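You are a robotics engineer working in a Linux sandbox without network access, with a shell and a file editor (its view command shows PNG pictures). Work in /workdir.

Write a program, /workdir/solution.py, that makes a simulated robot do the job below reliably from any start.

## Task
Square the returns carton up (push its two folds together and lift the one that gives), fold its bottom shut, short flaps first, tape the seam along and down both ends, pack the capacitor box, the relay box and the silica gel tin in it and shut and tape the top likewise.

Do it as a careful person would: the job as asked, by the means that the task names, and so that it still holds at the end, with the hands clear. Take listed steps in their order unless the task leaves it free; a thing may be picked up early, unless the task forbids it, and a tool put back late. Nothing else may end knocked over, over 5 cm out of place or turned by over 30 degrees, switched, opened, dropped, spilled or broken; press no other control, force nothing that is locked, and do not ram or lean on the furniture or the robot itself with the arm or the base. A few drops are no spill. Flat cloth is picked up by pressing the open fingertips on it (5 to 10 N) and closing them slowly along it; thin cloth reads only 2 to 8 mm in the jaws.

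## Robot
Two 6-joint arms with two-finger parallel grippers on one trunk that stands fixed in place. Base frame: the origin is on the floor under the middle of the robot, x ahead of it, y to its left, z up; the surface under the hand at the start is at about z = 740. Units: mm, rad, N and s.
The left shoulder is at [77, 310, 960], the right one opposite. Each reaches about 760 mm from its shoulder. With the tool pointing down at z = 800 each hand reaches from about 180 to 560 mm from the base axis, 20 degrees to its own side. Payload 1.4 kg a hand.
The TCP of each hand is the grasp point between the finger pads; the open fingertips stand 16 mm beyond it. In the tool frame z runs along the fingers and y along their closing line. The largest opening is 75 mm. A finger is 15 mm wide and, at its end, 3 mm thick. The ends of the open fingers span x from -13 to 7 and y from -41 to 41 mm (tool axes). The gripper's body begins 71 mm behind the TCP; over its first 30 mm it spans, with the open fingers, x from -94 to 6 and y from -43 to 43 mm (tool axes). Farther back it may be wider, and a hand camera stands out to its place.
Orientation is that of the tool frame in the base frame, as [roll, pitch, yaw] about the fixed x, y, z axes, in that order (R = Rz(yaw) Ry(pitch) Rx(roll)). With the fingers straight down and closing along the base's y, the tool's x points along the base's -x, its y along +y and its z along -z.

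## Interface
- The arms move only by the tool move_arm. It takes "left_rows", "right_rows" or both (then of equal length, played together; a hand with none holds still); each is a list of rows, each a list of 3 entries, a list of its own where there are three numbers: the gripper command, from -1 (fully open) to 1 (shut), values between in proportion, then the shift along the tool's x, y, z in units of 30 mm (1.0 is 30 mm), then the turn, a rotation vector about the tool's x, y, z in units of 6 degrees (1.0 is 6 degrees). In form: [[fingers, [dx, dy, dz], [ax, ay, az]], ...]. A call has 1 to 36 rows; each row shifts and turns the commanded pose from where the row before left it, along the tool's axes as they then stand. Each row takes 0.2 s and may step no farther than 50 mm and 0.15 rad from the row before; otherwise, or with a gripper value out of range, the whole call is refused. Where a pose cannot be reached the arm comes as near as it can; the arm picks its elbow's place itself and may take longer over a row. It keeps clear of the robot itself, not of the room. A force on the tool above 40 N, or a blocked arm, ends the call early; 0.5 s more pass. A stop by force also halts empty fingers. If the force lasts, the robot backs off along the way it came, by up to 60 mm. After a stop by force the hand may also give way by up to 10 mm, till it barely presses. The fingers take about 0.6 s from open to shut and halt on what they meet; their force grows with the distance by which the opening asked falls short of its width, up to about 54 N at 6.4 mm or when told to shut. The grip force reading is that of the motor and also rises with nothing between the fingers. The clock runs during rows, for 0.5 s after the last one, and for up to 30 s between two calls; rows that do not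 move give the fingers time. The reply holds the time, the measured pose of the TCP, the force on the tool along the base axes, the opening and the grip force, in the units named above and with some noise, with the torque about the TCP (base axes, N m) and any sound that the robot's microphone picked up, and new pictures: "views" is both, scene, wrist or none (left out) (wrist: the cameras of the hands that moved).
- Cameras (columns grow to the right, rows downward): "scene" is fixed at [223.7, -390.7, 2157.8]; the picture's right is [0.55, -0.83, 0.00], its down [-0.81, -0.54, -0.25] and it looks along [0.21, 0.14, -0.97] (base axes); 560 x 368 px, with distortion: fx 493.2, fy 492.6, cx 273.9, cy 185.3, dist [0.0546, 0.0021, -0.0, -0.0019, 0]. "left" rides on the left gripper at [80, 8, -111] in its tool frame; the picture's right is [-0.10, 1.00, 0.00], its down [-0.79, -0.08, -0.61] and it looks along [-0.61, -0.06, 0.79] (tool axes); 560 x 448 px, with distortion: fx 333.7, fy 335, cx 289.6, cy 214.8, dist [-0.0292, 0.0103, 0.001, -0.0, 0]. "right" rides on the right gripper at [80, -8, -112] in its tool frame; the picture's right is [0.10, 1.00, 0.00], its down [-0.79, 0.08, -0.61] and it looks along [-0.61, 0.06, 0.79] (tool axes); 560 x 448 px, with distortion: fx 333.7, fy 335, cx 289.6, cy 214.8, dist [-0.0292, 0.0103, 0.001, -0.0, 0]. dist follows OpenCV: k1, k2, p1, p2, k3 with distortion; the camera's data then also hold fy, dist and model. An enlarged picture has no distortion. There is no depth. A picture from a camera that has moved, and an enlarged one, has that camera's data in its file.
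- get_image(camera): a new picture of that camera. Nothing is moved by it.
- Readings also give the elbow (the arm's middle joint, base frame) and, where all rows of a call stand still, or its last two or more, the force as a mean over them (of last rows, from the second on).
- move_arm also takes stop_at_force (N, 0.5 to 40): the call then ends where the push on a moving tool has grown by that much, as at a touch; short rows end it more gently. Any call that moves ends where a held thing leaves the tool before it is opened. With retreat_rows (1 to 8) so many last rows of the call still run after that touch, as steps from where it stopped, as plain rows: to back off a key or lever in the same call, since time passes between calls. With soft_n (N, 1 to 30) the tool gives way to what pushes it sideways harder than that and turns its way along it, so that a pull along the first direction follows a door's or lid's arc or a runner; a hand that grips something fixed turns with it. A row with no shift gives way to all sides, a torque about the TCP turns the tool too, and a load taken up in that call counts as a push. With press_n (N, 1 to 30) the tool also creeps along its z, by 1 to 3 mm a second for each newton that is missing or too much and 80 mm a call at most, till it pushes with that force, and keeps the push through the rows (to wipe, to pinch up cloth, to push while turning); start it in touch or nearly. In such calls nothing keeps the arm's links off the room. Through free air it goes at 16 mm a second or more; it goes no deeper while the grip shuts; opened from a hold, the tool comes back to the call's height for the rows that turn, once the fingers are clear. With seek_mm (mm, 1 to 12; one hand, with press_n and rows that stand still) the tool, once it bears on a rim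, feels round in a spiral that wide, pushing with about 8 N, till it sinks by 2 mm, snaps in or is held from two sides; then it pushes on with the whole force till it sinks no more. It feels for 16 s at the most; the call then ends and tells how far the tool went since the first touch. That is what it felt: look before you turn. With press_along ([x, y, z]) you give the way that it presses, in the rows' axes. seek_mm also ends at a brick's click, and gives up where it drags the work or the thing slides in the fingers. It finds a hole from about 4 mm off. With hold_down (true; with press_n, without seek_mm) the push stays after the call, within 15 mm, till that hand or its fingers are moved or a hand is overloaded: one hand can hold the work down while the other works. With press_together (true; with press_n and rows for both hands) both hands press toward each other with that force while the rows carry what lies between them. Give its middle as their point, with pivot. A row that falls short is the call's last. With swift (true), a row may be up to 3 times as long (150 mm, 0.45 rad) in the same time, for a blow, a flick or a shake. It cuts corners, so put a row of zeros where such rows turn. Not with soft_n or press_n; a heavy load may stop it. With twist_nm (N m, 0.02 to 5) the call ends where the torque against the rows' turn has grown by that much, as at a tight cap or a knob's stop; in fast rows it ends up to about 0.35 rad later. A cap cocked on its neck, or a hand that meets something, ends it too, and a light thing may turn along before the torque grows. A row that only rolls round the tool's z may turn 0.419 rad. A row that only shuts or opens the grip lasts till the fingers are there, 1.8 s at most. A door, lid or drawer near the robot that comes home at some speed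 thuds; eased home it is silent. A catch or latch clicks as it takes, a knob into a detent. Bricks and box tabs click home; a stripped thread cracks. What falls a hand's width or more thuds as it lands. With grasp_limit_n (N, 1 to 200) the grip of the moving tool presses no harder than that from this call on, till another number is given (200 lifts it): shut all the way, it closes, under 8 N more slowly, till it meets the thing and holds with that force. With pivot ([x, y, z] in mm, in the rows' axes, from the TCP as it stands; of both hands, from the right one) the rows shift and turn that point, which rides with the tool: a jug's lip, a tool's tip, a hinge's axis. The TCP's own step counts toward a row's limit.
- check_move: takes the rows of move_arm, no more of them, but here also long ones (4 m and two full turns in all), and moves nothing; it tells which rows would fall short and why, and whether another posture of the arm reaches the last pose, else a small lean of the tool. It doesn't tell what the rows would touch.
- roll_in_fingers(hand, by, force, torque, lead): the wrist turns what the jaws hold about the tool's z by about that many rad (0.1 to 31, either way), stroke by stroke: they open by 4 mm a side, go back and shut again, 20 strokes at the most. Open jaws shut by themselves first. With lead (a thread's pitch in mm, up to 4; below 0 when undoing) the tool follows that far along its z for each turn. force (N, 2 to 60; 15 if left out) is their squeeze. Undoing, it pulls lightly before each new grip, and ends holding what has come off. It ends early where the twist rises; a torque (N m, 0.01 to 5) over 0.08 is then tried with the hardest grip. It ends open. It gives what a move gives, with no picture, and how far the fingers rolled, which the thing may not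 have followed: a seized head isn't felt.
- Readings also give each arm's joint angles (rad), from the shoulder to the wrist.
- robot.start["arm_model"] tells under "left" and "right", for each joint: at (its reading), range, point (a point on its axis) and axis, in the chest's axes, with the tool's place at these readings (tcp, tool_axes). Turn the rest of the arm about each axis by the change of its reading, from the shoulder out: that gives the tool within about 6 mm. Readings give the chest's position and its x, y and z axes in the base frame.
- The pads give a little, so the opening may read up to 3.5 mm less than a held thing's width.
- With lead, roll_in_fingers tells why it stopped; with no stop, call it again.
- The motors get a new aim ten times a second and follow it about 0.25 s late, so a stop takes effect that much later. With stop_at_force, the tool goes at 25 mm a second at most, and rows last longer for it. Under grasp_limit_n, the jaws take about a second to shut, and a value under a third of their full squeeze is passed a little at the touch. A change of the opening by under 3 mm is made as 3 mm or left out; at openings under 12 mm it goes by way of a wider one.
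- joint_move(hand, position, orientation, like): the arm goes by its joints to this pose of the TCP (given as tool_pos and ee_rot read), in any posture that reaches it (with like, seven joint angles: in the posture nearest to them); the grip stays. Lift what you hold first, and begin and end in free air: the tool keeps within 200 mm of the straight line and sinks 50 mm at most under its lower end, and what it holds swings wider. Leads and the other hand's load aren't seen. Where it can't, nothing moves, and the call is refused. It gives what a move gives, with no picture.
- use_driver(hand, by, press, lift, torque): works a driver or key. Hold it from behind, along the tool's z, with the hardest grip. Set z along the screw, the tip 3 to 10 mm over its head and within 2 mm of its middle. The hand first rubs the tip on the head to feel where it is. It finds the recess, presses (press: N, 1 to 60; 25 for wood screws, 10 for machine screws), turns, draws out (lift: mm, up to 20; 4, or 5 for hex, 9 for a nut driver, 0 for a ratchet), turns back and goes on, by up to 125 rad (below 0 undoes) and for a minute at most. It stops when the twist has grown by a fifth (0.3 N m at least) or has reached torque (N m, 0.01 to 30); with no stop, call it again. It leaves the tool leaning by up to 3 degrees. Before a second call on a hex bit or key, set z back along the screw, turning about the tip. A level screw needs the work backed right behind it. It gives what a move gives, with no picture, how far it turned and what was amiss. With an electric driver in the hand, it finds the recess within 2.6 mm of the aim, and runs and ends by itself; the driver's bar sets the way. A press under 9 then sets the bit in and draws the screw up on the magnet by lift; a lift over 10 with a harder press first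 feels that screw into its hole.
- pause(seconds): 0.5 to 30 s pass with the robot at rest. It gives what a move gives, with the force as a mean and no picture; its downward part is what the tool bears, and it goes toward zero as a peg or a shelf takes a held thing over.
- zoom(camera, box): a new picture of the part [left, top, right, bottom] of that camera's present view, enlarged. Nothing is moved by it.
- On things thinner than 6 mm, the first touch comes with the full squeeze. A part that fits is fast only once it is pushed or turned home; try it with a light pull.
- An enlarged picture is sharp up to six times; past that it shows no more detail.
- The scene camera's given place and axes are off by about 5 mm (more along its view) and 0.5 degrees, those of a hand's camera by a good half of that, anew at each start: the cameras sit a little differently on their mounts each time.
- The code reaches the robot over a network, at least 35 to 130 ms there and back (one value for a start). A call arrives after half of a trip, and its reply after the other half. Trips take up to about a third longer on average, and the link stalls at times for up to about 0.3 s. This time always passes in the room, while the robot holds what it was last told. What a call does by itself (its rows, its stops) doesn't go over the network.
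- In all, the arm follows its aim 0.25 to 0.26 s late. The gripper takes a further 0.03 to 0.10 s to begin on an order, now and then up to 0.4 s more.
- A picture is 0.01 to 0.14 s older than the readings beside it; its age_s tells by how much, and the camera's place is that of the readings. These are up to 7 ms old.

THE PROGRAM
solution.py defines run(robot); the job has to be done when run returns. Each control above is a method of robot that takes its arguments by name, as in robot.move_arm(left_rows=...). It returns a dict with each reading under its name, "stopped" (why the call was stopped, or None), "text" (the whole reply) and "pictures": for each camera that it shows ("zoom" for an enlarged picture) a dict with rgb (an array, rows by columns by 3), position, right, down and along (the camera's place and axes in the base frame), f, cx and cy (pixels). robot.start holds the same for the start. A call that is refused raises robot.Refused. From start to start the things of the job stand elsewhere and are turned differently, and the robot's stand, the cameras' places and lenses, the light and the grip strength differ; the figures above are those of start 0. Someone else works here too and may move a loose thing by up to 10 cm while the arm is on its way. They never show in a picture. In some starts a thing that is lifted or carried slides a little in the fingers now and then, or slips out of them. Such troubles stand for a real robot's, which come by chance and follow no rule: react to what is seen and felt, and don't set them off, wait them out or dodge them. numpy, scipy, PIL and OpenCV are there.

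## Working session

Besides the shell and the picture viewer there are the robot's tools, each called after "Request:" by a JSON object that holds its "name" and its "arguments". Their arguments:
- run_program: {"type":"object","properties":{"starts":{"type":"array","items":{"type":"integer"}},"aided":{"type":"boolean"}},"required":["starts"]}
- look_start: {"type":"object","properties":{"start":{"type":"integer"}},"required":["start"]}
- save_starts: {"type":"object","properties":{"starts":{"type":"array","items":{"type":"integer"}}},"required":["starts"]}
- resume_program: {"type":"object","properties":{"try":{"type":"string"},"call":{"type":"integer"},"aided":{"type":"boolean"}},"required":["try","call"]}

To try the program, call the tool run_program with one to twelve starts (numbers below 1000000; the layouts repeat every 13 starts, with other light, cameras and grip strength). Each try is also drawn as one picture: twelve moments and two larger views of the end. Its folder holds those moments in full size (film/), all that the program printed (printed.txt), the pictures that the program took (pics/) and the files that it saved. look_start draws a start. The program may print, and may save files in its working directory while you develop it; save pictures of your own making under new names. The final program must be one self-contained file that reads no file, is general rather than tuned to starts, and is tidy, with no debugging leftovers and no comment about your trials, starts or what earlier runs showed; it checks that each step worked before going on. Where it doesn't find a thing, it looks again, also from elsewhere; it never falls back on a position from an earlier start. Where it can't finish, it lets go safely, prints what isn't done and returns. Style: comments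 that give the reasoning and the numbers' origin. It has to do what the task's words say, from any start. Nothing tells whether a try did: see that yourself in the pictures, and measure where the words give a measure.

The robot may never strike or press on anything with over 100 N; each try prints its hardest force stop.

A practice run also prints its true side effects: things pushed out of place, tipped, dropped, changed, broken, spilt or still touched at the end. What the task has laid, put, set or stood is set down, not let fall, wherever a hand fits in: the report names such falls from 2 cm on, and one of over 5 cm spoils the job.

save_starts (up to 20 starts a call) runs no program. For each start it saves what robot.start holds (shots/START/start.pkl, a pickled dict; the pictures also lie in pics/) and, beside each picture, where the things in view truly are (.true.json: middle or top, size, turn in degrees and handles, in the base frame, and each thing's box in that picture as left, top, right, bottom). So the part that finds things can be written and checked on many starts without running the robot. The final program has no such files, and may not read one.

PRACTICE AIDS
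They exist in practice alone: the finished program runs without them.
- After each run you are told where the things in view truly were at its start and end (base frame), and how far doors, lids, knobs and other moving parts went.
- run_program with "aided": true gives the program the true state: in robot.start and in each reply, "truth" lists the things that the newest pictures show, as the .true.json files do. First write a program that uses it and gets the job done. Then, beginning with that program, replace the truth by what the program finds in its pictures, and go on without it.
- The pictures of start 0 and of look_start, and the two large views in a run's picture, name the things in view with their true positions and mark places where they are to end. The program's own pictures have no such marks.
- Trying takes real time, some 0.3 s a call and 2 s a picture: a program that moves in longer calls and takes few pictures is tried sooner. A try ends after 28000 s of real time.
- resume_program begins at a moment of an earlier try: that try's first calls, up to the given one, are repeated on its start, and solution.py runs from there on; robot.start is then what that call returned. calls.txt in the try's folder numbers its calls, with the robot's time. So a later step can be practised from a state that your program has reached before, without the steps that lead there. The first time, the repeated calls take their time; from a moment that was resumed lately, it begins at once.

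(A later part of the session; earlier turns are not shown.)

```bash
cd /workdir; cat src/h_taping.py src/i_packing.py
```

```text
class Strip:
    """Lays one strip of tape, with the gun in the right hand. Stations are (u, height, swing): the place of
    the roller's axis from the middle of the carton's top, and how far the handle leans to the left.
    The roller's radius is 12 mm."""
    ROLLER = TAPING.in_tool(Gun.ROLLER)
    WEIGHTS = (TAPING.in_tool(vec(15, -8, 0)), 4), (vec(-44, 0, -70), 4)  # the gun and the hand
    # Tape sticks within some 13 mm of the seam and from 4 N on. Where it does not, these are tried: (aside, harder).
    SEARCH = (-10, 0.6), (10, 0.6), (-20, 1.0), (20, 1.0), (0, 1.6)

    def __init__(self, job, carton):
        self.job, self.arms, self.carton = job, job.arms, carton
        self.error = vec(0, 0, 0)  # where the roller is read to be, less where it is on the carton
        self.trim = self.free = vec(0, 0, 0)  # what the command needs beyond that; what it needs in free air
        self.begun = False

    def aim(self, u, height, swing):
        """Where the roller should be read to be. Pressed on the top, the gun yields sideways by 4 mm in the fingers."""
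        return vec(u, np.interp(swing, (-8, 15), (0, 4.5)), height) + self.error

    def pose(self, u, height, swing, force=0 * X):
        carton = self.carton
        R = carton.frame @ turn(Y, -swing * DEG) @ np.c_[-Z, X, -Y] @ TAPING.axes
        where = carton.at(*(self.aim(u, height, swing) + self.trim + carton.top() * Z))
        return place("right", R, self.ROLLER, where, carton.frame @ force, self.WEIGHTS)

    def read(self):
        carton = self.carton
        return (self.arms.point("right", self.ROLLER) - carton.at(0, 0, carton.top())) @ carton.frame

    def go(self, *stations, step=8):
        """Gives by how much the roller falls short of the last station."""
        self.arms.move(*[{"right": self.pose(*station)} for station in stations], step=step, settle=2)
        self.job.mind_gun()
        return self.aim(*stations[-1][:3]) - self.read()

    def lift(self, *stations, step=8):
        """Goes on through free air."""
        self.trim = vec(self.free[0], self.trim[1], self.free[2])
        self.go(*stations, step=step)

    def press(self, normal, newtons, station, pull=1.2):
        """Goes to a station on a face, against the tape's pull. The soft wrist trails and strays, which is made
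        up for as it goes. Returns False if the roller has dropped off the face."""
        short = self.go((*station, -newtons * normal + pull * np.cross(normal, Y)))
        depth = short @ normal
        if depth > 10 and pull > 0 and not MOCK:
            return False
        self.job.expect(MOCK or np.abs(short).max() < 40, "the roller has lost its way on the carton")
        self.trim = np.clip(self.trim + vec(0.5, 0.8, 0.5) * (short - depth * normal), -25, 25)
        self.error -= 0.7 * depth * normal * (not MOCK)
        return True

    def roll(self, normal, newtons, stations):
        """Rolls along a face. While the tape sticks, it is heard to rip off the roll every 20 mm; where it falls
        silent, the roller goes back and tries anew. Gives where the face ended under it, if it did."""
        sounds, search, aside, harder = self.arms.sounds, list(self.SEARCH), 0, 0
        heard, lost, i, mark = 0, 0, 1, self.read()
        while i < len(stations):
            rips, before = sounds.count("rip"), self.read()
            if not self.press(normal, newtons + harder, stations[i]):
                return before
            if sounds.count("rip") > rips or MOCK:
                if i >= lost:
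                    search, aside = list(self.SEARCH), 0
                heard, mark = i, self.read()
            elif np.linalg.norm(self.read() - mark) > 27 and search:
                by, harder = search.pop(0)
                lost, i = max(lost, i), max(heard - 1, 0)
                u, height, swing = stations[i]
                here = self.read() - self.error + 14 * normal
                self.lift((here[0], here[2], swing))
                self.error[1] += by - aside
                aside = by
                self.go((u + 14 * normal[0], height + 14 * normal[2], swing))
                self.touch_down(normal, newtons + harder, stations[i])
                mark = self.read()
            i += 1

    def touch_down(self, normal, newtons, station):
        self.begun = True
        for share in (0.7, 1):
            self.press(normal, share * newtons, station, pull=0)

    def first_part(self, boxes):
        """Up the right end and along the seam to near its middle."""
        self.arms.travel({"right": self.pose(172, -66, -8)}, boxes)
        self.trim = self.free = self.go((172, -68, -8))
        self.carton, aside = self.job.eyes.off_seam(self.carton, self.arms.point("right", self.ROLLER))
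        self.error[1] = self.read()[1] - aside
        self.job.expect(abs(self.error[1]) < 32, "the tape gun has turned in the fingers")
        self.go((146, -68, -8))
        # Much more than 5 N would push the carton from under the left hand.
        self.touch_down(X, 4.8, (136, -68, -8))
        self.roll(X, 4.8, [(136, height, -8) for height in range(-68, -7, 12)])
        self.trim[1] += 6  # the joints' friction now holds the roller back the other way
        self.lift((134, 10, -6, -2.5 * X), (126, 22, -3, -1.5 * X), (112, 23, 0, -1.2 * X))
        self.touch_down(Z, 5, (112, 12, 2))
        self.job.expect(self.roll(Z, 5, [(112, 12, 2)] + [(u, 12, 8) for u in (90, 68, 46, 25)]) is None, "the roller has left the carton")
        self.press(Z, 6, (25, 12, 8), pull=-0.5)

    def second_part(self):
        """On along the seam and down the left end."""
        way = [(u, 12, np.interp(u, (-112, 0), (52, 12))) for u in (25, 0, -25, -50, -72, -94, *range(-112, -190, -10))]
        # The roller drops off the far edge when its axis is 4 to 14 mm beyond, which tells where that edge is.
        edge = vec(-129, 0, 0) if MOCK else self.roll(Z, 5, way)
        self.job.expect(edge is not None and abs(edge[0] + 129) < 50, "the roller has left the carton")
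        self.error[0] = edge[0] + 129
        self.lift((-150, -6, 52, -1.2 * Z), (-142, -8, 52, -1.2 * Z))
        self.touch_down(-X, 4.6, (-136, -9, 52))
        self.roll(-X, 4.8, [(-136, height, 52) for height in (-9, -22, -34, -46, -58, -67)])

    def break_off(self):
        """Drawn away by some 10 cm, the tape snaps."""
        u, _, height = self.read() - self.error
        if u > 0:
            self.lift((u + 25, height + 20, 0), (u + 45, 45, 5), (250, 45, 12), step=12)
        else:
            self.lift((u - 34, height + 10 + 30 * (u > -125), 45), (-215, max(height, 0) + 10, 32), (-205, 55, 22), step=12)
        return u


class Taping(Bench):
    """Handles the tape gun."""

    def take_gun(self, grasp, newtons=200):
        arms = self.arms
        arms.travel({"right": self.gun.pose(grasp, 70)}, self.boxes(), {"right": -0.6})
        view = self.eyes.from_hand("right")
        # The camera looks along the gun at a slant: glare bleaches it, and its height has to be fitted too.
        view.hidden |= view.rgb.min(-1) > 215
        gun, misfit = fit_outline(view, red_mask(view), self.gun, dict(x=4, y=4, yaw=2, up=3))
        seen = misfit < 0.45 and gun.near(self.gun, 45, 20)
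        self.confirm(seen, self.gun.centre, "tape gun")
        self.gun = gun = gun.moved(up=np.clip(gun.centre[2] - TABLE_Z - 31, -2, 8)) if seen else self.gun
        self.gun_home = self.gun_home or gun
        arms.move({"right": gun.pose(grasp, 50)}, step=15)
        self.expect(arms.move({"right": gun.pose(grasp, 10)}, step=5, stop_at_force=14) or MOCK, "a finger came down on the tape gun")
        arms.move({"right": gun.pose(grasp)}, step=5)
        arms.fingers({"right": 1}, 4 if newtons > 20 else 7, grasp_limit_n=newtons)
        self.mind_gun()

    def lift_gun(self, grasp):
        self.take_gun(grasp)
        self.held["right"], self.arms.load["right"] = (self.gun, grasp), grasp.balls()
        self.arms.move({"right": self.gun.pose(grasp, 28)}, step=8)
        self.mind_gun()

    def mind_gun(self):
        self.expect(17 < self.arms.width("right") < 27, "the tape gun is not in the hand")  # its handle is 21 mm thick

    def put_gun(self, gun, grasp):
        arms = self.arms
        arms.move({"right": gun.pose(grasp, -3)}, step=5)
        arms.fingers({"right": -0.6})
        self.held.pop("right", None)
        arms.load["right"], self.gun = NOTHING, gun
        arms.move({"right": gun.pose(grasp, 70)})

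    def flip_gun(self):
        """Pinched lightly by its handle, the gun pivots between the pads. It is raised until it hangs head down,
        and laid down the other way. The hand turns with it, which takes it past the upright."""
        def poses(gun, facing, stations):
            return [{"right": (gun.at(vec(ahead - 100, -17, up - 2)), gun.axes @ Grasp(tilt, facing).axes)} for ahead, up, tilt in stations]

        self.take_gun(Grasp(-28, 1, along=-100), 11)
        self.arms.move(*poses(self.gun, 1, ((35, 130, -30), (150, 262, -32))), step=14)
        self.mind_gun()
        # The head, 250 mm from the pads, stays where it meets the table.
        arc = [(250 - 250 * np.cos(angle * DEG), 250 * np.sin(angle * DEG), 0.6 * angle + 10) for angle in range(75, -1, -15)]
        self.arms.move(*poses(FLIP_TO, -1, [(250, 268, 66), *arc]), step=12)
        self.put_gun(FLIP_TO, Grasp(10, -1, along=-100))

    def carry_gun(self, goal):
        """Moves the gun to a goal, lying on its side and just clear of the table. Where one grasp does not reach
        all the way, the gun is set down and taken anew. After a fall it may have to be drawn nearer or turned over."""
        options = vec(*itertools.product(range(-45, 46, 15), (-1, 1), range(-20, 21, 10)))
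        for _ in range(9):
            gun = self.gun
            if gun.near(goal, 25, 10):
                return
            if gun.near(FLIP_FROM, 25, 10):
                self.flip_gun()
                self.find_gun()
                continue
            # Where the plate is up, it covers the root of the handle.
            grasps = [Grasp(*option, -62 if gun.side > 0 else -88) for option in options]
            way, boxes = gun.way_to(goal if gun.side > 0 else FLIP_FROM), self.table.tall + self.carton.boxes()
            gaps = [box_gaps((place.at(Gun.BALLS[:, :3]), Gun.BALLS[:, 3]), boxes).min() for place in way]
            rooms = [self.arms.room("right", *stack(place.pose(grasp, up) for grasp in grasps), boxes + place.boxes()[:2], -0.6)
                     .clip(max=gap - min(gaps[0], 0) + 12) for place, gap in zip(way, gaps) for up in (0, 70)]
            rooms = np.minimum.accumulate(rooms)[1::2].clip(max=12)
            # The hand's camera sees the gun best when the fingers lean toward its head.
            worth = (rooms > 0) * (np.arange(len(way))[:, None] + 1) * 10 + rooms - np.abs(options - vec(25, -1, 0)) @ vec(0.05, 1, 0.2)
            last, best = np.unravel_index(worth.argmax(), worth.shape)
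            print("   grip", options[best], last, rooms[last, best])
            if last and rooms[last, best] > 0:
                self.lift_gun(grasps[best])
                self.arms.move(*[{"right": place.pose(grasps[best], 28)} for place in self.gun.way_to(way[last])], step=15)
                self.mind_gun()
                self.put_gun(way[last], grasps[best])
            else:
                way = GUN_READY.at(Gun.HUB) - gun.at(Gun.HUB)
                self.drag("right", gun.at(Gun.HUB), 38, way * min(1, 170 / np.linalg.norm(way)), 10)
                self.find_gun()
        raise Trouble("the tape gun cannot be brought to its place")

    def return_gun(self):
        self.carry_gun(self.gun_home)
        self.find_gun()
        self.expect(self.gun.near(self.gun_home, 32, 15), "the tape gun is not back in its place")

    def taped(self):
        """Whether tape covers the seam and runs down both ends. A full tail is 60 mm long;
        those of the top run into those of the bottom."""
        seam = seam_taped(self.look(), self.carton)
        tails = [self.eyes.tail(hand, self.carton, self.boxes()) for hand in HANDS]
        print("      taped", seam, tails)
        return MOCK or seam and min(tails) > (94 if self.carton.under == SHUT else 50)

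    def hold_down(self, place, orientations, grip, stations):
        """The left hand presses on the carton's top, through stations (height, force). It gives the poses
        that take it off again. The soft wrist gives way at a slant, so the command has to move along that
        slant while the force grows or wanes; else the fingertips would take the carton along."""
        arms, carton = self.arms, self.carton

        def poses(R, top=carton.at(*place, carton.top()), stations=stations):
            return [tip("left", R, top + height * Z, -force * Z) for height, force in stations]

        R = arms.easiest("left", orientations, poses, [], grip, 5)
        return poses(R), lambda: poses(R, arms.point("left"), ((0, -6), (45, -6)))

    def tape(self):
        """The left hand presses the long flaps shut, astride the seam, while the right one tapes. Once the
        tape holds them, it leaves the seam to the roller and holds the carton down beside it."""
        arms, shut = self.arms, self.carton.flaps == SHUT
        if shut and self.taped():
            return
        self.bring(TAPE_SPOTS)
        self.carry_gun(GUN_READY)
        carton = self.carton
        stations = ((75, -9), (4, -9), (4, 20)) if shut else ((85, 0), (45, 0), (20, 6), (5, 16), (2, 20))
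        astride, leave = self.hold_down((-35, 0), [down(carton.yaw - 90, lean) for lean in (44, 50, 56, 62)], -1, stations)
        arms.travel({"left": astride[0]}, self.boxes(), {"left": -0.25 if shut else -1})
        self.expect(self.still_there(), "the carton has been moved")
        arms.move(*[{"left": pose} for pose in astride[1:-1]], step=6)
        arms.grip["left"] = -0.25  # nearer to the seam, the fingertips have more leverage
        arms.move({"left": astride[-1]}, step=3, settle=2)
        height = arms.point("left")[2] - TABLE_Z - carton.top()
        self.expect(MOCK or -12 < height < 17 and self.still_there(20), "the flaps do not go flat")
        self.lift_gun(TAPING)
        strip, boxes = Strip(self, carton.but(flaps=SHUT)), self.others() + carton.but(flaps=SHUT).boxes()
        rips = arms.sounds.count("rip")
        try:
            strip.first_part(boxes)
            self.expect(MOCK or arms.sounds.count("rip") > rips + 3, "the tape does not stick")
            self.carton = strip.carton
            orientations = [down(carton.yaw - 90, lean, -30) for lean in (38, 45, 52, 59)]
            beside, leave_beside = self.hold_down((-75, 66), orientations, 1, ((45, -9), (2, -9), (2, 17)))
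            arms.move(*[{"left": pose} for pose in leave()], step=8)
            arms.fingers({"left": 1})
            leave = leave_beside
            arms.move(*[{"left": pose} for pose in beside], step=8, settle=2)
            strip.second_part()
        finally:
            # While the tape still joins the gun to the carton, the left hand must not let go.
            at_left = strip.begun and arms.width("right") > 17 and strip.break_off() <= 0
            arms.move(*[{"left": pose} for pose in leave()], step=8)
            if at_left:
                self.eyes.make_way(carton.outline(), boxes, ["left"])
                strip.go((-120, 75, 22), (40, 70, 12), (190, 45, 12), step=25)
        arms.travel({"right": self.gun.pose(TAPING, 28)}, boxes)
        self.mind_gun()
        self.put_gun(self.gun, TAPING)
        self.expect(self.taped(), "the tape does not cover the seam and both ends")


class Packing(Bench):
    """Packs the goods. The right hand reaches into the carton; the left one passes it what lies too far."""
    # Places (u, v) on the carton's floor that the hand can reach between the upright flaps.
    SLOTS = {"capacitor box": (-42, -29), "relay box": (-42, 40), "silica gel tin": (58, -12)}
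    LEANS = (0, 10, 20, 30, 40, 50, -15)

    def hold_rooms(self, hand, goods, holds, boxes):
        """The room for each hold (columns) on each of some goods (rows), on it and above it."""
        p, R = stack(good.pose(hold) for good in goods for hold in holds)
        rooms = [self.arms.room(hand, p + by, R, boxes, -1) for by in (0 * Z, 50 * Z, R @ vec(20, 0, -75))]
        return np.min(rooms, 0).reshape(len(goods), len(holds))

    def best_hold(self, hand, good, lean, boxes):
        """The best hold with this lean, and its worth: the room, less a share for being askew.
        Jaws that are up to 24 degrees off a box's sides still pull it straight as they shut."""
        headings = range(0, 360, 15) if good.round else [way + off for way in (0, 180) for off in (0, -12, 12, -24, 24)]
        holds = list(itertools.product(headings, [lean], (0, -10, 10, -20, 20)))
        askew = [0.35 * abs(side) + 0.3 * abs(wrap(heading, 180)) * (not good.round) for heading, _, side in holds]
        worth = np.minimum(self.hold_rooms(hand, [good], holds, boxes)[0], 15) - askew
        return worth.max(), holds[worth.argmax()]

    def slot(self, name):
        """The places that a good passes on its way down into the carton, where it ends in its slot."""
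        carton, (u, v), height = self.carton, self.SLOTS[name], Good.SIZES[name][2]
        return [Good(name, carton.at(u, share * v, 8 + height + up), carton.yaw + 90)
                for up, share in ((215, 0), (170, 0), (125, 0), (80, 0), (60, 1), (0, 1))]

    def find_good(self, name):
        """Looks for a good with the scene camera, and where that fails, with the left hand's."""
        self.goods[name] = None
        self.eyes.make_way(grid(np.arange(260, 740, 40), np.arange(-80, 400, 40)), self.boxes())
        self.goods[name] = self.spot_good(self.eyes.view(), name)
        for x, y in ((480, 120), (630, 120), (630, 280), (480, 280), (330, 200), (340, 40), (560, -10)):
            if self.goods[name]:
                return
            spot = vec(x, y, TABLE_Z + 6 + Good.SIZES[name][2])
            good, score = match_rim(self.eyes.peer("left", spot, Z, self.boxes(), [210]), Good(name, spot, 0), 110, 2.0, 88)
            self.goods[name] = good if score > 0.55 else None
        self.expect(self.goods[name], "the %s is not to be found" % name)

    def take_good(self, hand, name, hold):
        arms, guess = self.arms, self.goods[name]
        p, R = guess.pose(hold)
        arms.travel({hand: (p + R @ vec(20, 0, -75), R)}, self.boxes(), {hand: -1})
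        seen, score = match_solid(self.eyes.from_hand(hand), guess)
        self.confirm(score > 0.45, guess.top, name)
        x, y, _ = (seen.top - guess.top) * (score > 0.33)
        good = self.goods[name] = guess.moved(x, y)
        self.expect(arms.move({hand: good.pose(hold, 38)}, step=12), "the %s is out of reach" % name)
        arms.make_up(hand)
        # The lower fingertip feels for what the good stands on; both then shut some 12 mm above that.
        tilt = 41 * abs(np.sin(hold[2] * DEG))
        level = good.top[2] - good.size[2] + tilt
        self.expect(arms.land(hand, level + 6, 75) < level + 24 or MOCK, "a finger came down on the %s" % name)
        arms.move({hand: arms.shifted(hand, (5 + max(12 - tilt, 0)) * Z)}, step=5)
        arms.fingers({hand: 1}, 7, grasp_limit_n=12)  # no harder than is good for a light box
        self.held[hand], arms.load[hand] = (good, hold), good.balls(hold)
        above = {hand: arms.shifted(hand, 55 * Z)}
        if not arms.move(above, step=8):  # a box that settles in the jaws ends the move as if it had left them
            arms.move(above, step=8)
        self.mind_good(hand)

    def mind_good(self, hand):
        good = self.held[hand][0]  # held askew, it reads wider than it is
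        self.expect(MOCK or -6 < self.arms.width(hand) - good.size[1] < 12, "the %s is not in the hand" % good.name)

    def put_good(self, hand, good, hold, away):
        """Lowers a good until it stands, and lets go. `away` is where the hand goes from there."""
        arms = self.arms
        arms.move({hand: good.pose(hold, 25)}, step=10)
        arms.land(hand, good.top[2] - 18, 55)
        self.expect(MOCK or arms.pose(hand)[0][2] - good.pose(hold)[0][2] < 22, "the %s came down on something" % good.name)
        self.expect(MOCK or arms.width(hand) > 20, "the %s is not in the hand" % good.name)
        arms.fingers({hand: max(1 - (max(arms.width(hand), good.size[1]) + 10) / 37.5, -1)})
        del self.held[hand]
        arms.load[hand] = NOTHING
        arms.move({hand: arms.shifted(hand, 30 * Z)}, *[{hand: pose} for pose in away], step=15)

    def draw_out(self, good, boxes):
        """Drags a good that lies too far out, or hemmed in, to where the left hand can take it."""
        def worth(way):
            clear = min(box_gaps((good.top + share * way + good.rim()[0] - 15 * Z, 0), boxes).min() for share in (0.5, 1))
            return max(self.best_hold("left", good.moved(*way[:2]), lean, boxes)[0] for lean in (0, 20, 40)) + 10 * min(clear, 0)

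        self.drag("left", good.top, 20, max((length * way for length in (40, 80) for way in CIRCLE[::4]), key=worth), 6)

    def pass_on(self, name, lean, boxes):
        """The left hand sets a good where the right one can take it with this lean."""
        good = self.goods[name]
        places = [Good(name, vec(x, y, TABLE_Z + 4 + good.size[2]), yaw) for x in range(300, 511, 30) for y in range(-70, 171, 30)
                  for yaw in ([0] if good.round else range(0, 180, 30)) if x > self.table.near + 35]
        gaps = np.array([box_gaps((place.top + place.rim()[0] - 20 * Z, 0), boxes).min() for place in places])
        places = [place for place, gap in zip(places, gaps) if gap > max(min(gaps.max() - 5, 27), 10)] or [good]
        headings = range(0, 360, 45 if good.round else 180)
        taking = self.hold_rooms("right", places, [(heading, lean, 0) for heading in headings], boxes).max(1)
        # On the bare mat a good stands straighter than on the edge of the board.
        bare = np.array([self.table.gap(place.top + place.rim()[0]).min() > 0 for place in places])
        plans = []
        for own in self.LEANS:
            worth, hold = self.best_hold("left", good, own, boxes)
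            # A good that comes down tilted by 12 degrees turns flat in the jaws.
            holds = [(heading, own - tilt, 0) for tilt in (0, 12) for heading in headings]
            putting = self.hold_rooms("left", places, holds, boxes).clip(max=18) - [0.4 * (own - lean) for _, lean, _ in holds]
            scores = np.minimum(np.minimum(putting.max(1), taking), 18) + 4 * bare
            best = scores.argmax()
            plans.append((min(worth + 6, scores[best]) + 0.2 * worth - 0.03 * abs(own), hold, scores[best], places[best], holds[putting[best].argmax()]))
        _, hold, room, place, put = max(plans, key=lambda plan: plan[0])
        print("   grip", round(_), hold, room, place.top, place.yaw, put)
        if self.hold_rooms("left", [good], [hold], boxes) < -2:
            self.draw_out(good, boxes)
            raise Trouble("the %s had to be drawn within reach" % name)
        if room < 7 and not self.stands_at(self.carton, FOLD_SPOTS[-3:]):
            self.bring(FOLD_SPOTS[-3:])
            raise Trouble("there was no room to pass the %s on" % name)
        self.take_good("left", name, hold)
        self.arms.travel({"left": place.pose(put, 55)}, self.boxes(), step=25)
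        self.put_good("left", place, put, [place.pose(put, 70)])
        self.goods[name] = place

    def pack(self, name):
        arms = self.arms
        self.look()
        self.bring(FOLD_SPOTS)
        if self.trial or not self.goods[name]:
            self.find_good(name)
        way = self.slot(name)
        holds = list(itertools.product((0, 180), range(10, 36, 5), (0, -6, 6, -12, 12)))
        rooms = arms.room("right", *stack(good.pose(hold) for good in way for hold in holds), self.carton.well(), -0.6).reshape(len(way), -1)
        # Brushing a flap from the inside does no harm, but coming down on its edge does.
        worth = np.minimum(rooms[:4].min(0), 20) + np.minimum(rooms[4:].min(0), 6) - np.abs(holds) @ vec(0, 0.05, 0.3)
        hold = holds[worth.argmax()]
        print("   grip", hold, rooms[:, worth.argmax()])
        good, self.goods[name] = self.goods[name], None
        boxes, self.goods[name] = self.boxes(), good
        if self.best_hold("right", good, hold[1], boxes)[0] < 8:
            self.pass_on(name, hold[1], boxes)
        taking = self.best_hold("right", self.goods[name], hold[1], boxes)[1]
        self.eyes.make_way(np.vstack([self.goods[name].top + 240 * CIRCLE, self.carton.rim()]), self.boxes(), ["left"])
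        self.take_good("right", name, taking)
        arms.travel({"right": way[0].pose(hold)}, self.boxes(), step=25)
        self.mind_good("right")
        self.expect(self.still_there(), "the carton has been moved")
        self.expect(arms.move(*[{"right": good.pose(hold)} for good in way[1:4]], step=10, stop_at_force=12) or MOCK, "the hand met a flap's edge")
        arms.move({"right": way[4].pose(hold)}, step=6)
        self.put_good("right", way[5], hold, [good.pose(hold) for good in way[4::-1]])
        del self.goods[name]
```

```bash
cd /workdir; cat dev/flip_exp.py dev/exp.py dev/dbg.py | cut -c1-260; cat dev/ov.sh dev/v.sh dev/ck.py | cut -c1-240
```

```text
import sys; sys.path.insert(0,'/workdir/dev')
from exp import *
def G(tag):
    t=[x for n,x in truth(J[0].arms).items() if 'gun' in n];g=J[0].gun;print('GUN',tag,desc(g),g and g.side,[(x['centre'],x['yaw'],x['tilt'],x['foot_top_z']) for x in t])
def run(robot):
  try:run2(robot)
  except Exception:traceback.print_exc(file=sys.stdout,limit=-2)
def run2(robot):
    job,a=setup(robot,'090_start114',7)
    job.carton=Carton(455,-180,41,flaps=SHUT);job.gun=None;a.unsure=set(HANDS)
    a.fingers({'right':-1});job.find_gun();G('found')
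    job.carry_gun(Gun(425,-555,108));job.find_gun();G('from')
    traced(Arms,'move',lambda s,r,a:G('  ') if sys._getframe(3).f_code.co_name in('flip_gun','drag_gun') else 0)
    job.flip_gun();G('flipped')
    c=job.gun.centre;pic(job.eyes.peer('right',c,Z,job.boxes(),250),'hand');G('seen');job.find_gun();G('found')
    job.carry_gun(GUN_READY);G('ready')
from har import *
def setup(robot,run,ck):
    quiet();job=pickle.load(open(f'/workdir/runs/{run}/ck_{ck}.pkl','rb'))[0];JOINT_ERRORS.update(job.__dict__.get('JE',{}));a=resumed(robot,run);a.robot=Counter(robot);job.arms=a;job.eyes.arms=a;J[0]=job
    return job,a
def gunrel(a,tag=''):
    t=[x for n,x in truth(a).items() if 'gun' in n];p,R=a.pose('right');G=R@TAPING.axes.T
    print(tag,round(a.reading['clock'],1),p.round(),'gx',G[:,0].round(2),'w',a.width('right'),*[f"rel {((vec(*x['centre'])-p)@G).round()} at {np.round(x['centre'])} y{x['yaw']:.0f} t{x['tilt']}" for x in t])
# development harness: loads the parts of the program and adds logging
import sys,glob,pickle,os
for _f in sorted(glob.glob('/workdir/src/*.py')):
    exec(compile(open(_f).read(),_f,'exec'),globals())
np.set_printoptions(precision=1,suppress=True,linewidth=170)
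from lib import project,ray as _ray,onz
_play=Arms.play
WORLD=[]
def _logged(s,paths,settle=1,**k):
    for h,v in paths.items():
        q,m=inverse(h,np.array([a for a,b in v]),np.array([b for a,b in v]))
        if m.min()<.02:print('WARN reach',h,round(m.min(),2),q[m.argmin()]/DEG)
        d=box_gaps(s.balls(h,q),FIXED+WORLD);d[:,[0,1,2,3,10,11,12,13]]=99
        if d.min()<0 and 'stop_at_force' not in k:print('WARN hits',h,round(d.min()),'ball',np.unravel_index(d.argmin(),d.shape)[1],'row',np.unravel_index(d.argmin(),d.shape)[0],'of',len(v))
    n=max(len(v) for v in paths.values())
    B=[s.balls(h,np.array([inverse(h,*paths[h][min(i,len(paths[h])-1)])[0] if h in paths else s.joints(h) for i in range(n)])) for h in HANDS]
    if ball_gap(*B).min()<3:print('WARN arms',round(ball_gap(*B).min()))
    ok=_play(s,paths,settle,**k)
    ex=[l for l in s.reading['text'].split('\n') if l and not l.startswith(('clock','left_','right_','chest')) and 'allow a turn' not in l and 'as was asked' not in l and not re.fullmatch(r'stops so far: \d+.{0,25}',l)]
    if ex:print('   |',*[e[:170] for e in ex])
    pickle.dump((dict(s.command),dict(s.grip),{k:v for k,v in s.reading.items() if k not in('pictures','truth')}),open('log.pkl','ab'))
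    return ok
Arms.play=_logged
def quiet(): sys.stdout=open('out.txt','w',buffering=1)
def resumed(robot,run):
    a=Arms(robot);f=open(glob.glob(f'/workdir/runs/{run:03d}_*' if isinstance(run,int) else f'/workdir/runs/{run}')[0]+'/log.pkl','rb')
    try:
        while True:
            x=pickle.load(f);c,r=x[0],x[-1];g=x[1] if len(x)==3 else {h:1 for h in HANDS}
            if r['clock']<=robot.start['clock']+.3:a.command,a.grip=c,g
    except EOFError:pass
    return a
def one(a,tag,hs=HANDS):
    o=f"{tag} t={a.reading['clock']:.0f}"
    for h in hs:
        o+=f" | {h[0]} {np.round(a.point(h)).astype(int)} e={np.round(a.pose(h)[0]-a.command[h][0]).astype(int)} F={np.round(a.force(h)).astype(int)}"
        if .5<a.width(h)<74:o+=f" w={a.width(h)}"
    print(o)
def truth(a):
    t=a.robot.check_move(right_rows=[[a.grip['right'],[0,0,0],[0,0,0]]]).get('truth') or []
    return {x['name'].replace('returns carton','').strip() or 'carton':x for x in t}
def state(a,tag='',gun=False):
    t=truth(a);o=[]
    for n,x in sorted(t.items()):
        if 'now' in x:
            if abs(x['now'])>=2 and n!='back wall' and not(n=='right wall' and 'left wall' in t):o.append(''.join(w[0] for w in n.replace('back','k').split()).upper()+f"={x['now']:.0f}")
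        elif n=='carton' or gun and 'gun' in n:o.append(f"{n[-3:]}={np.array(x['centre']).astype(int)} y{x['yaw']:.0f} t{x['tilt']}")
        elif 'tape' in n and 'gun' not in n:o.append(str(x))
    print('   S',tag,*o);return t
_n=[0]
def save(a,p,name):
    _n[0]+=1;f=f'v{_n[0]:02d}_{name}';cv2.imwrite(f+'.png',p['rgb'][:,:,::-1]);pickle.dump((p,{k:v for k,v in a.reading.items() if k!='pictures'}),open(f+'.pkl','wb'))
def look(a,pt,size=400,name='s'):
    if not hasattr(a,'sc'):a.sc=a.robot.start['pictures'].get('scene') or a.robot.get_image(camera='scene')['pictures']['scene']
    c=a.sc;u=project(c,pt);w=size*c['f']/((pt-c['position'])@c['along'])/2;hh,ww=c['rgb'].shape[:2];w2=min(w*ww/hh,ww/2);w=min(w,hh/2)
    x=np.clip(u[0],w2,ww-w2);y=np.clip(u[1],w,hh-w)
    save(a,a.robot.zoom(camera='scene',box=[int(x-w2),int(y-w),int(x+w2),int(y+w)])['pictures']['zoom'],name)
def wrist(a,h,name='w'): save(a,a.robot.get_image(camera=h)['pictures'][h],name)
def sleeve(O,M,th=90,bot=(0,0,0,0),top=(0,0,0,0)):
    import geo
    return [b[:3] for b in geo.carton(O,M,th,bot,top)]
def variant():
    # the n-th try since dev/var was emptied
    if os.getcwd()=='/tmp/mock':return int(os.environ.get('V',0))
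    for k in range(99):
        try:os.mkdir(f'/workdir/dev/var/{k}');print('variant',k,os.getcwd());return k
        except FileExistsError:pass
MOCK=os.getcwd().startswith('/tmp/mock')
#!/bin/bash
for d in runs/$1_start*; do echo "--- ${d#runs/} L$(( ${d##*start} % 13 ))"; grep -E '^==|Trying|FAILED|GAVE|DONE' $d/out.txt | awk '/^==/{s=$2;next} {print s": "$0}' | sed 's/Trying to [^:]*: //' | uniq -c | cut -c5-120; done
#!/bin/bash
# v.sh RUN_startS FROMSTEP TOSTEP [exclude]: compact log
awk -v a=$2 -v b=$3 '/^== /{s=$2} s>=a&&s<=b' /workdir/runs/$1/out.txt | grep -vE "fit v|back_off|slide:|^ck |^resumed${4:+|$4}" | sed -E 's/np.float64//g; s/ +/ /g; s/\[ /[/g; s/\.( |\])/\1/g; s/array//g' | cut -c1-150
# ck.py RUN START STEP: prepares a resume and prints the call number
import sys,glob,pickle
sys.path.insert(0,'/workdir/dev')
from dbg import *
f=f'/workdir/runs/{int(sys.argv[1]):03d}_start{sys.argv[2]}/ck_{sys.argv[3]}.pkl';x=pickle.load(open(f,'rb'))
open('/workdir/dev/resume.txt','w').write(f);print('call',x[1],'clock',x[0].arms.reading['clock'],[l for l in open(f.split('ck_')[0]+'calls.txt') if l.startswith(f'{x[1]} ')])
```

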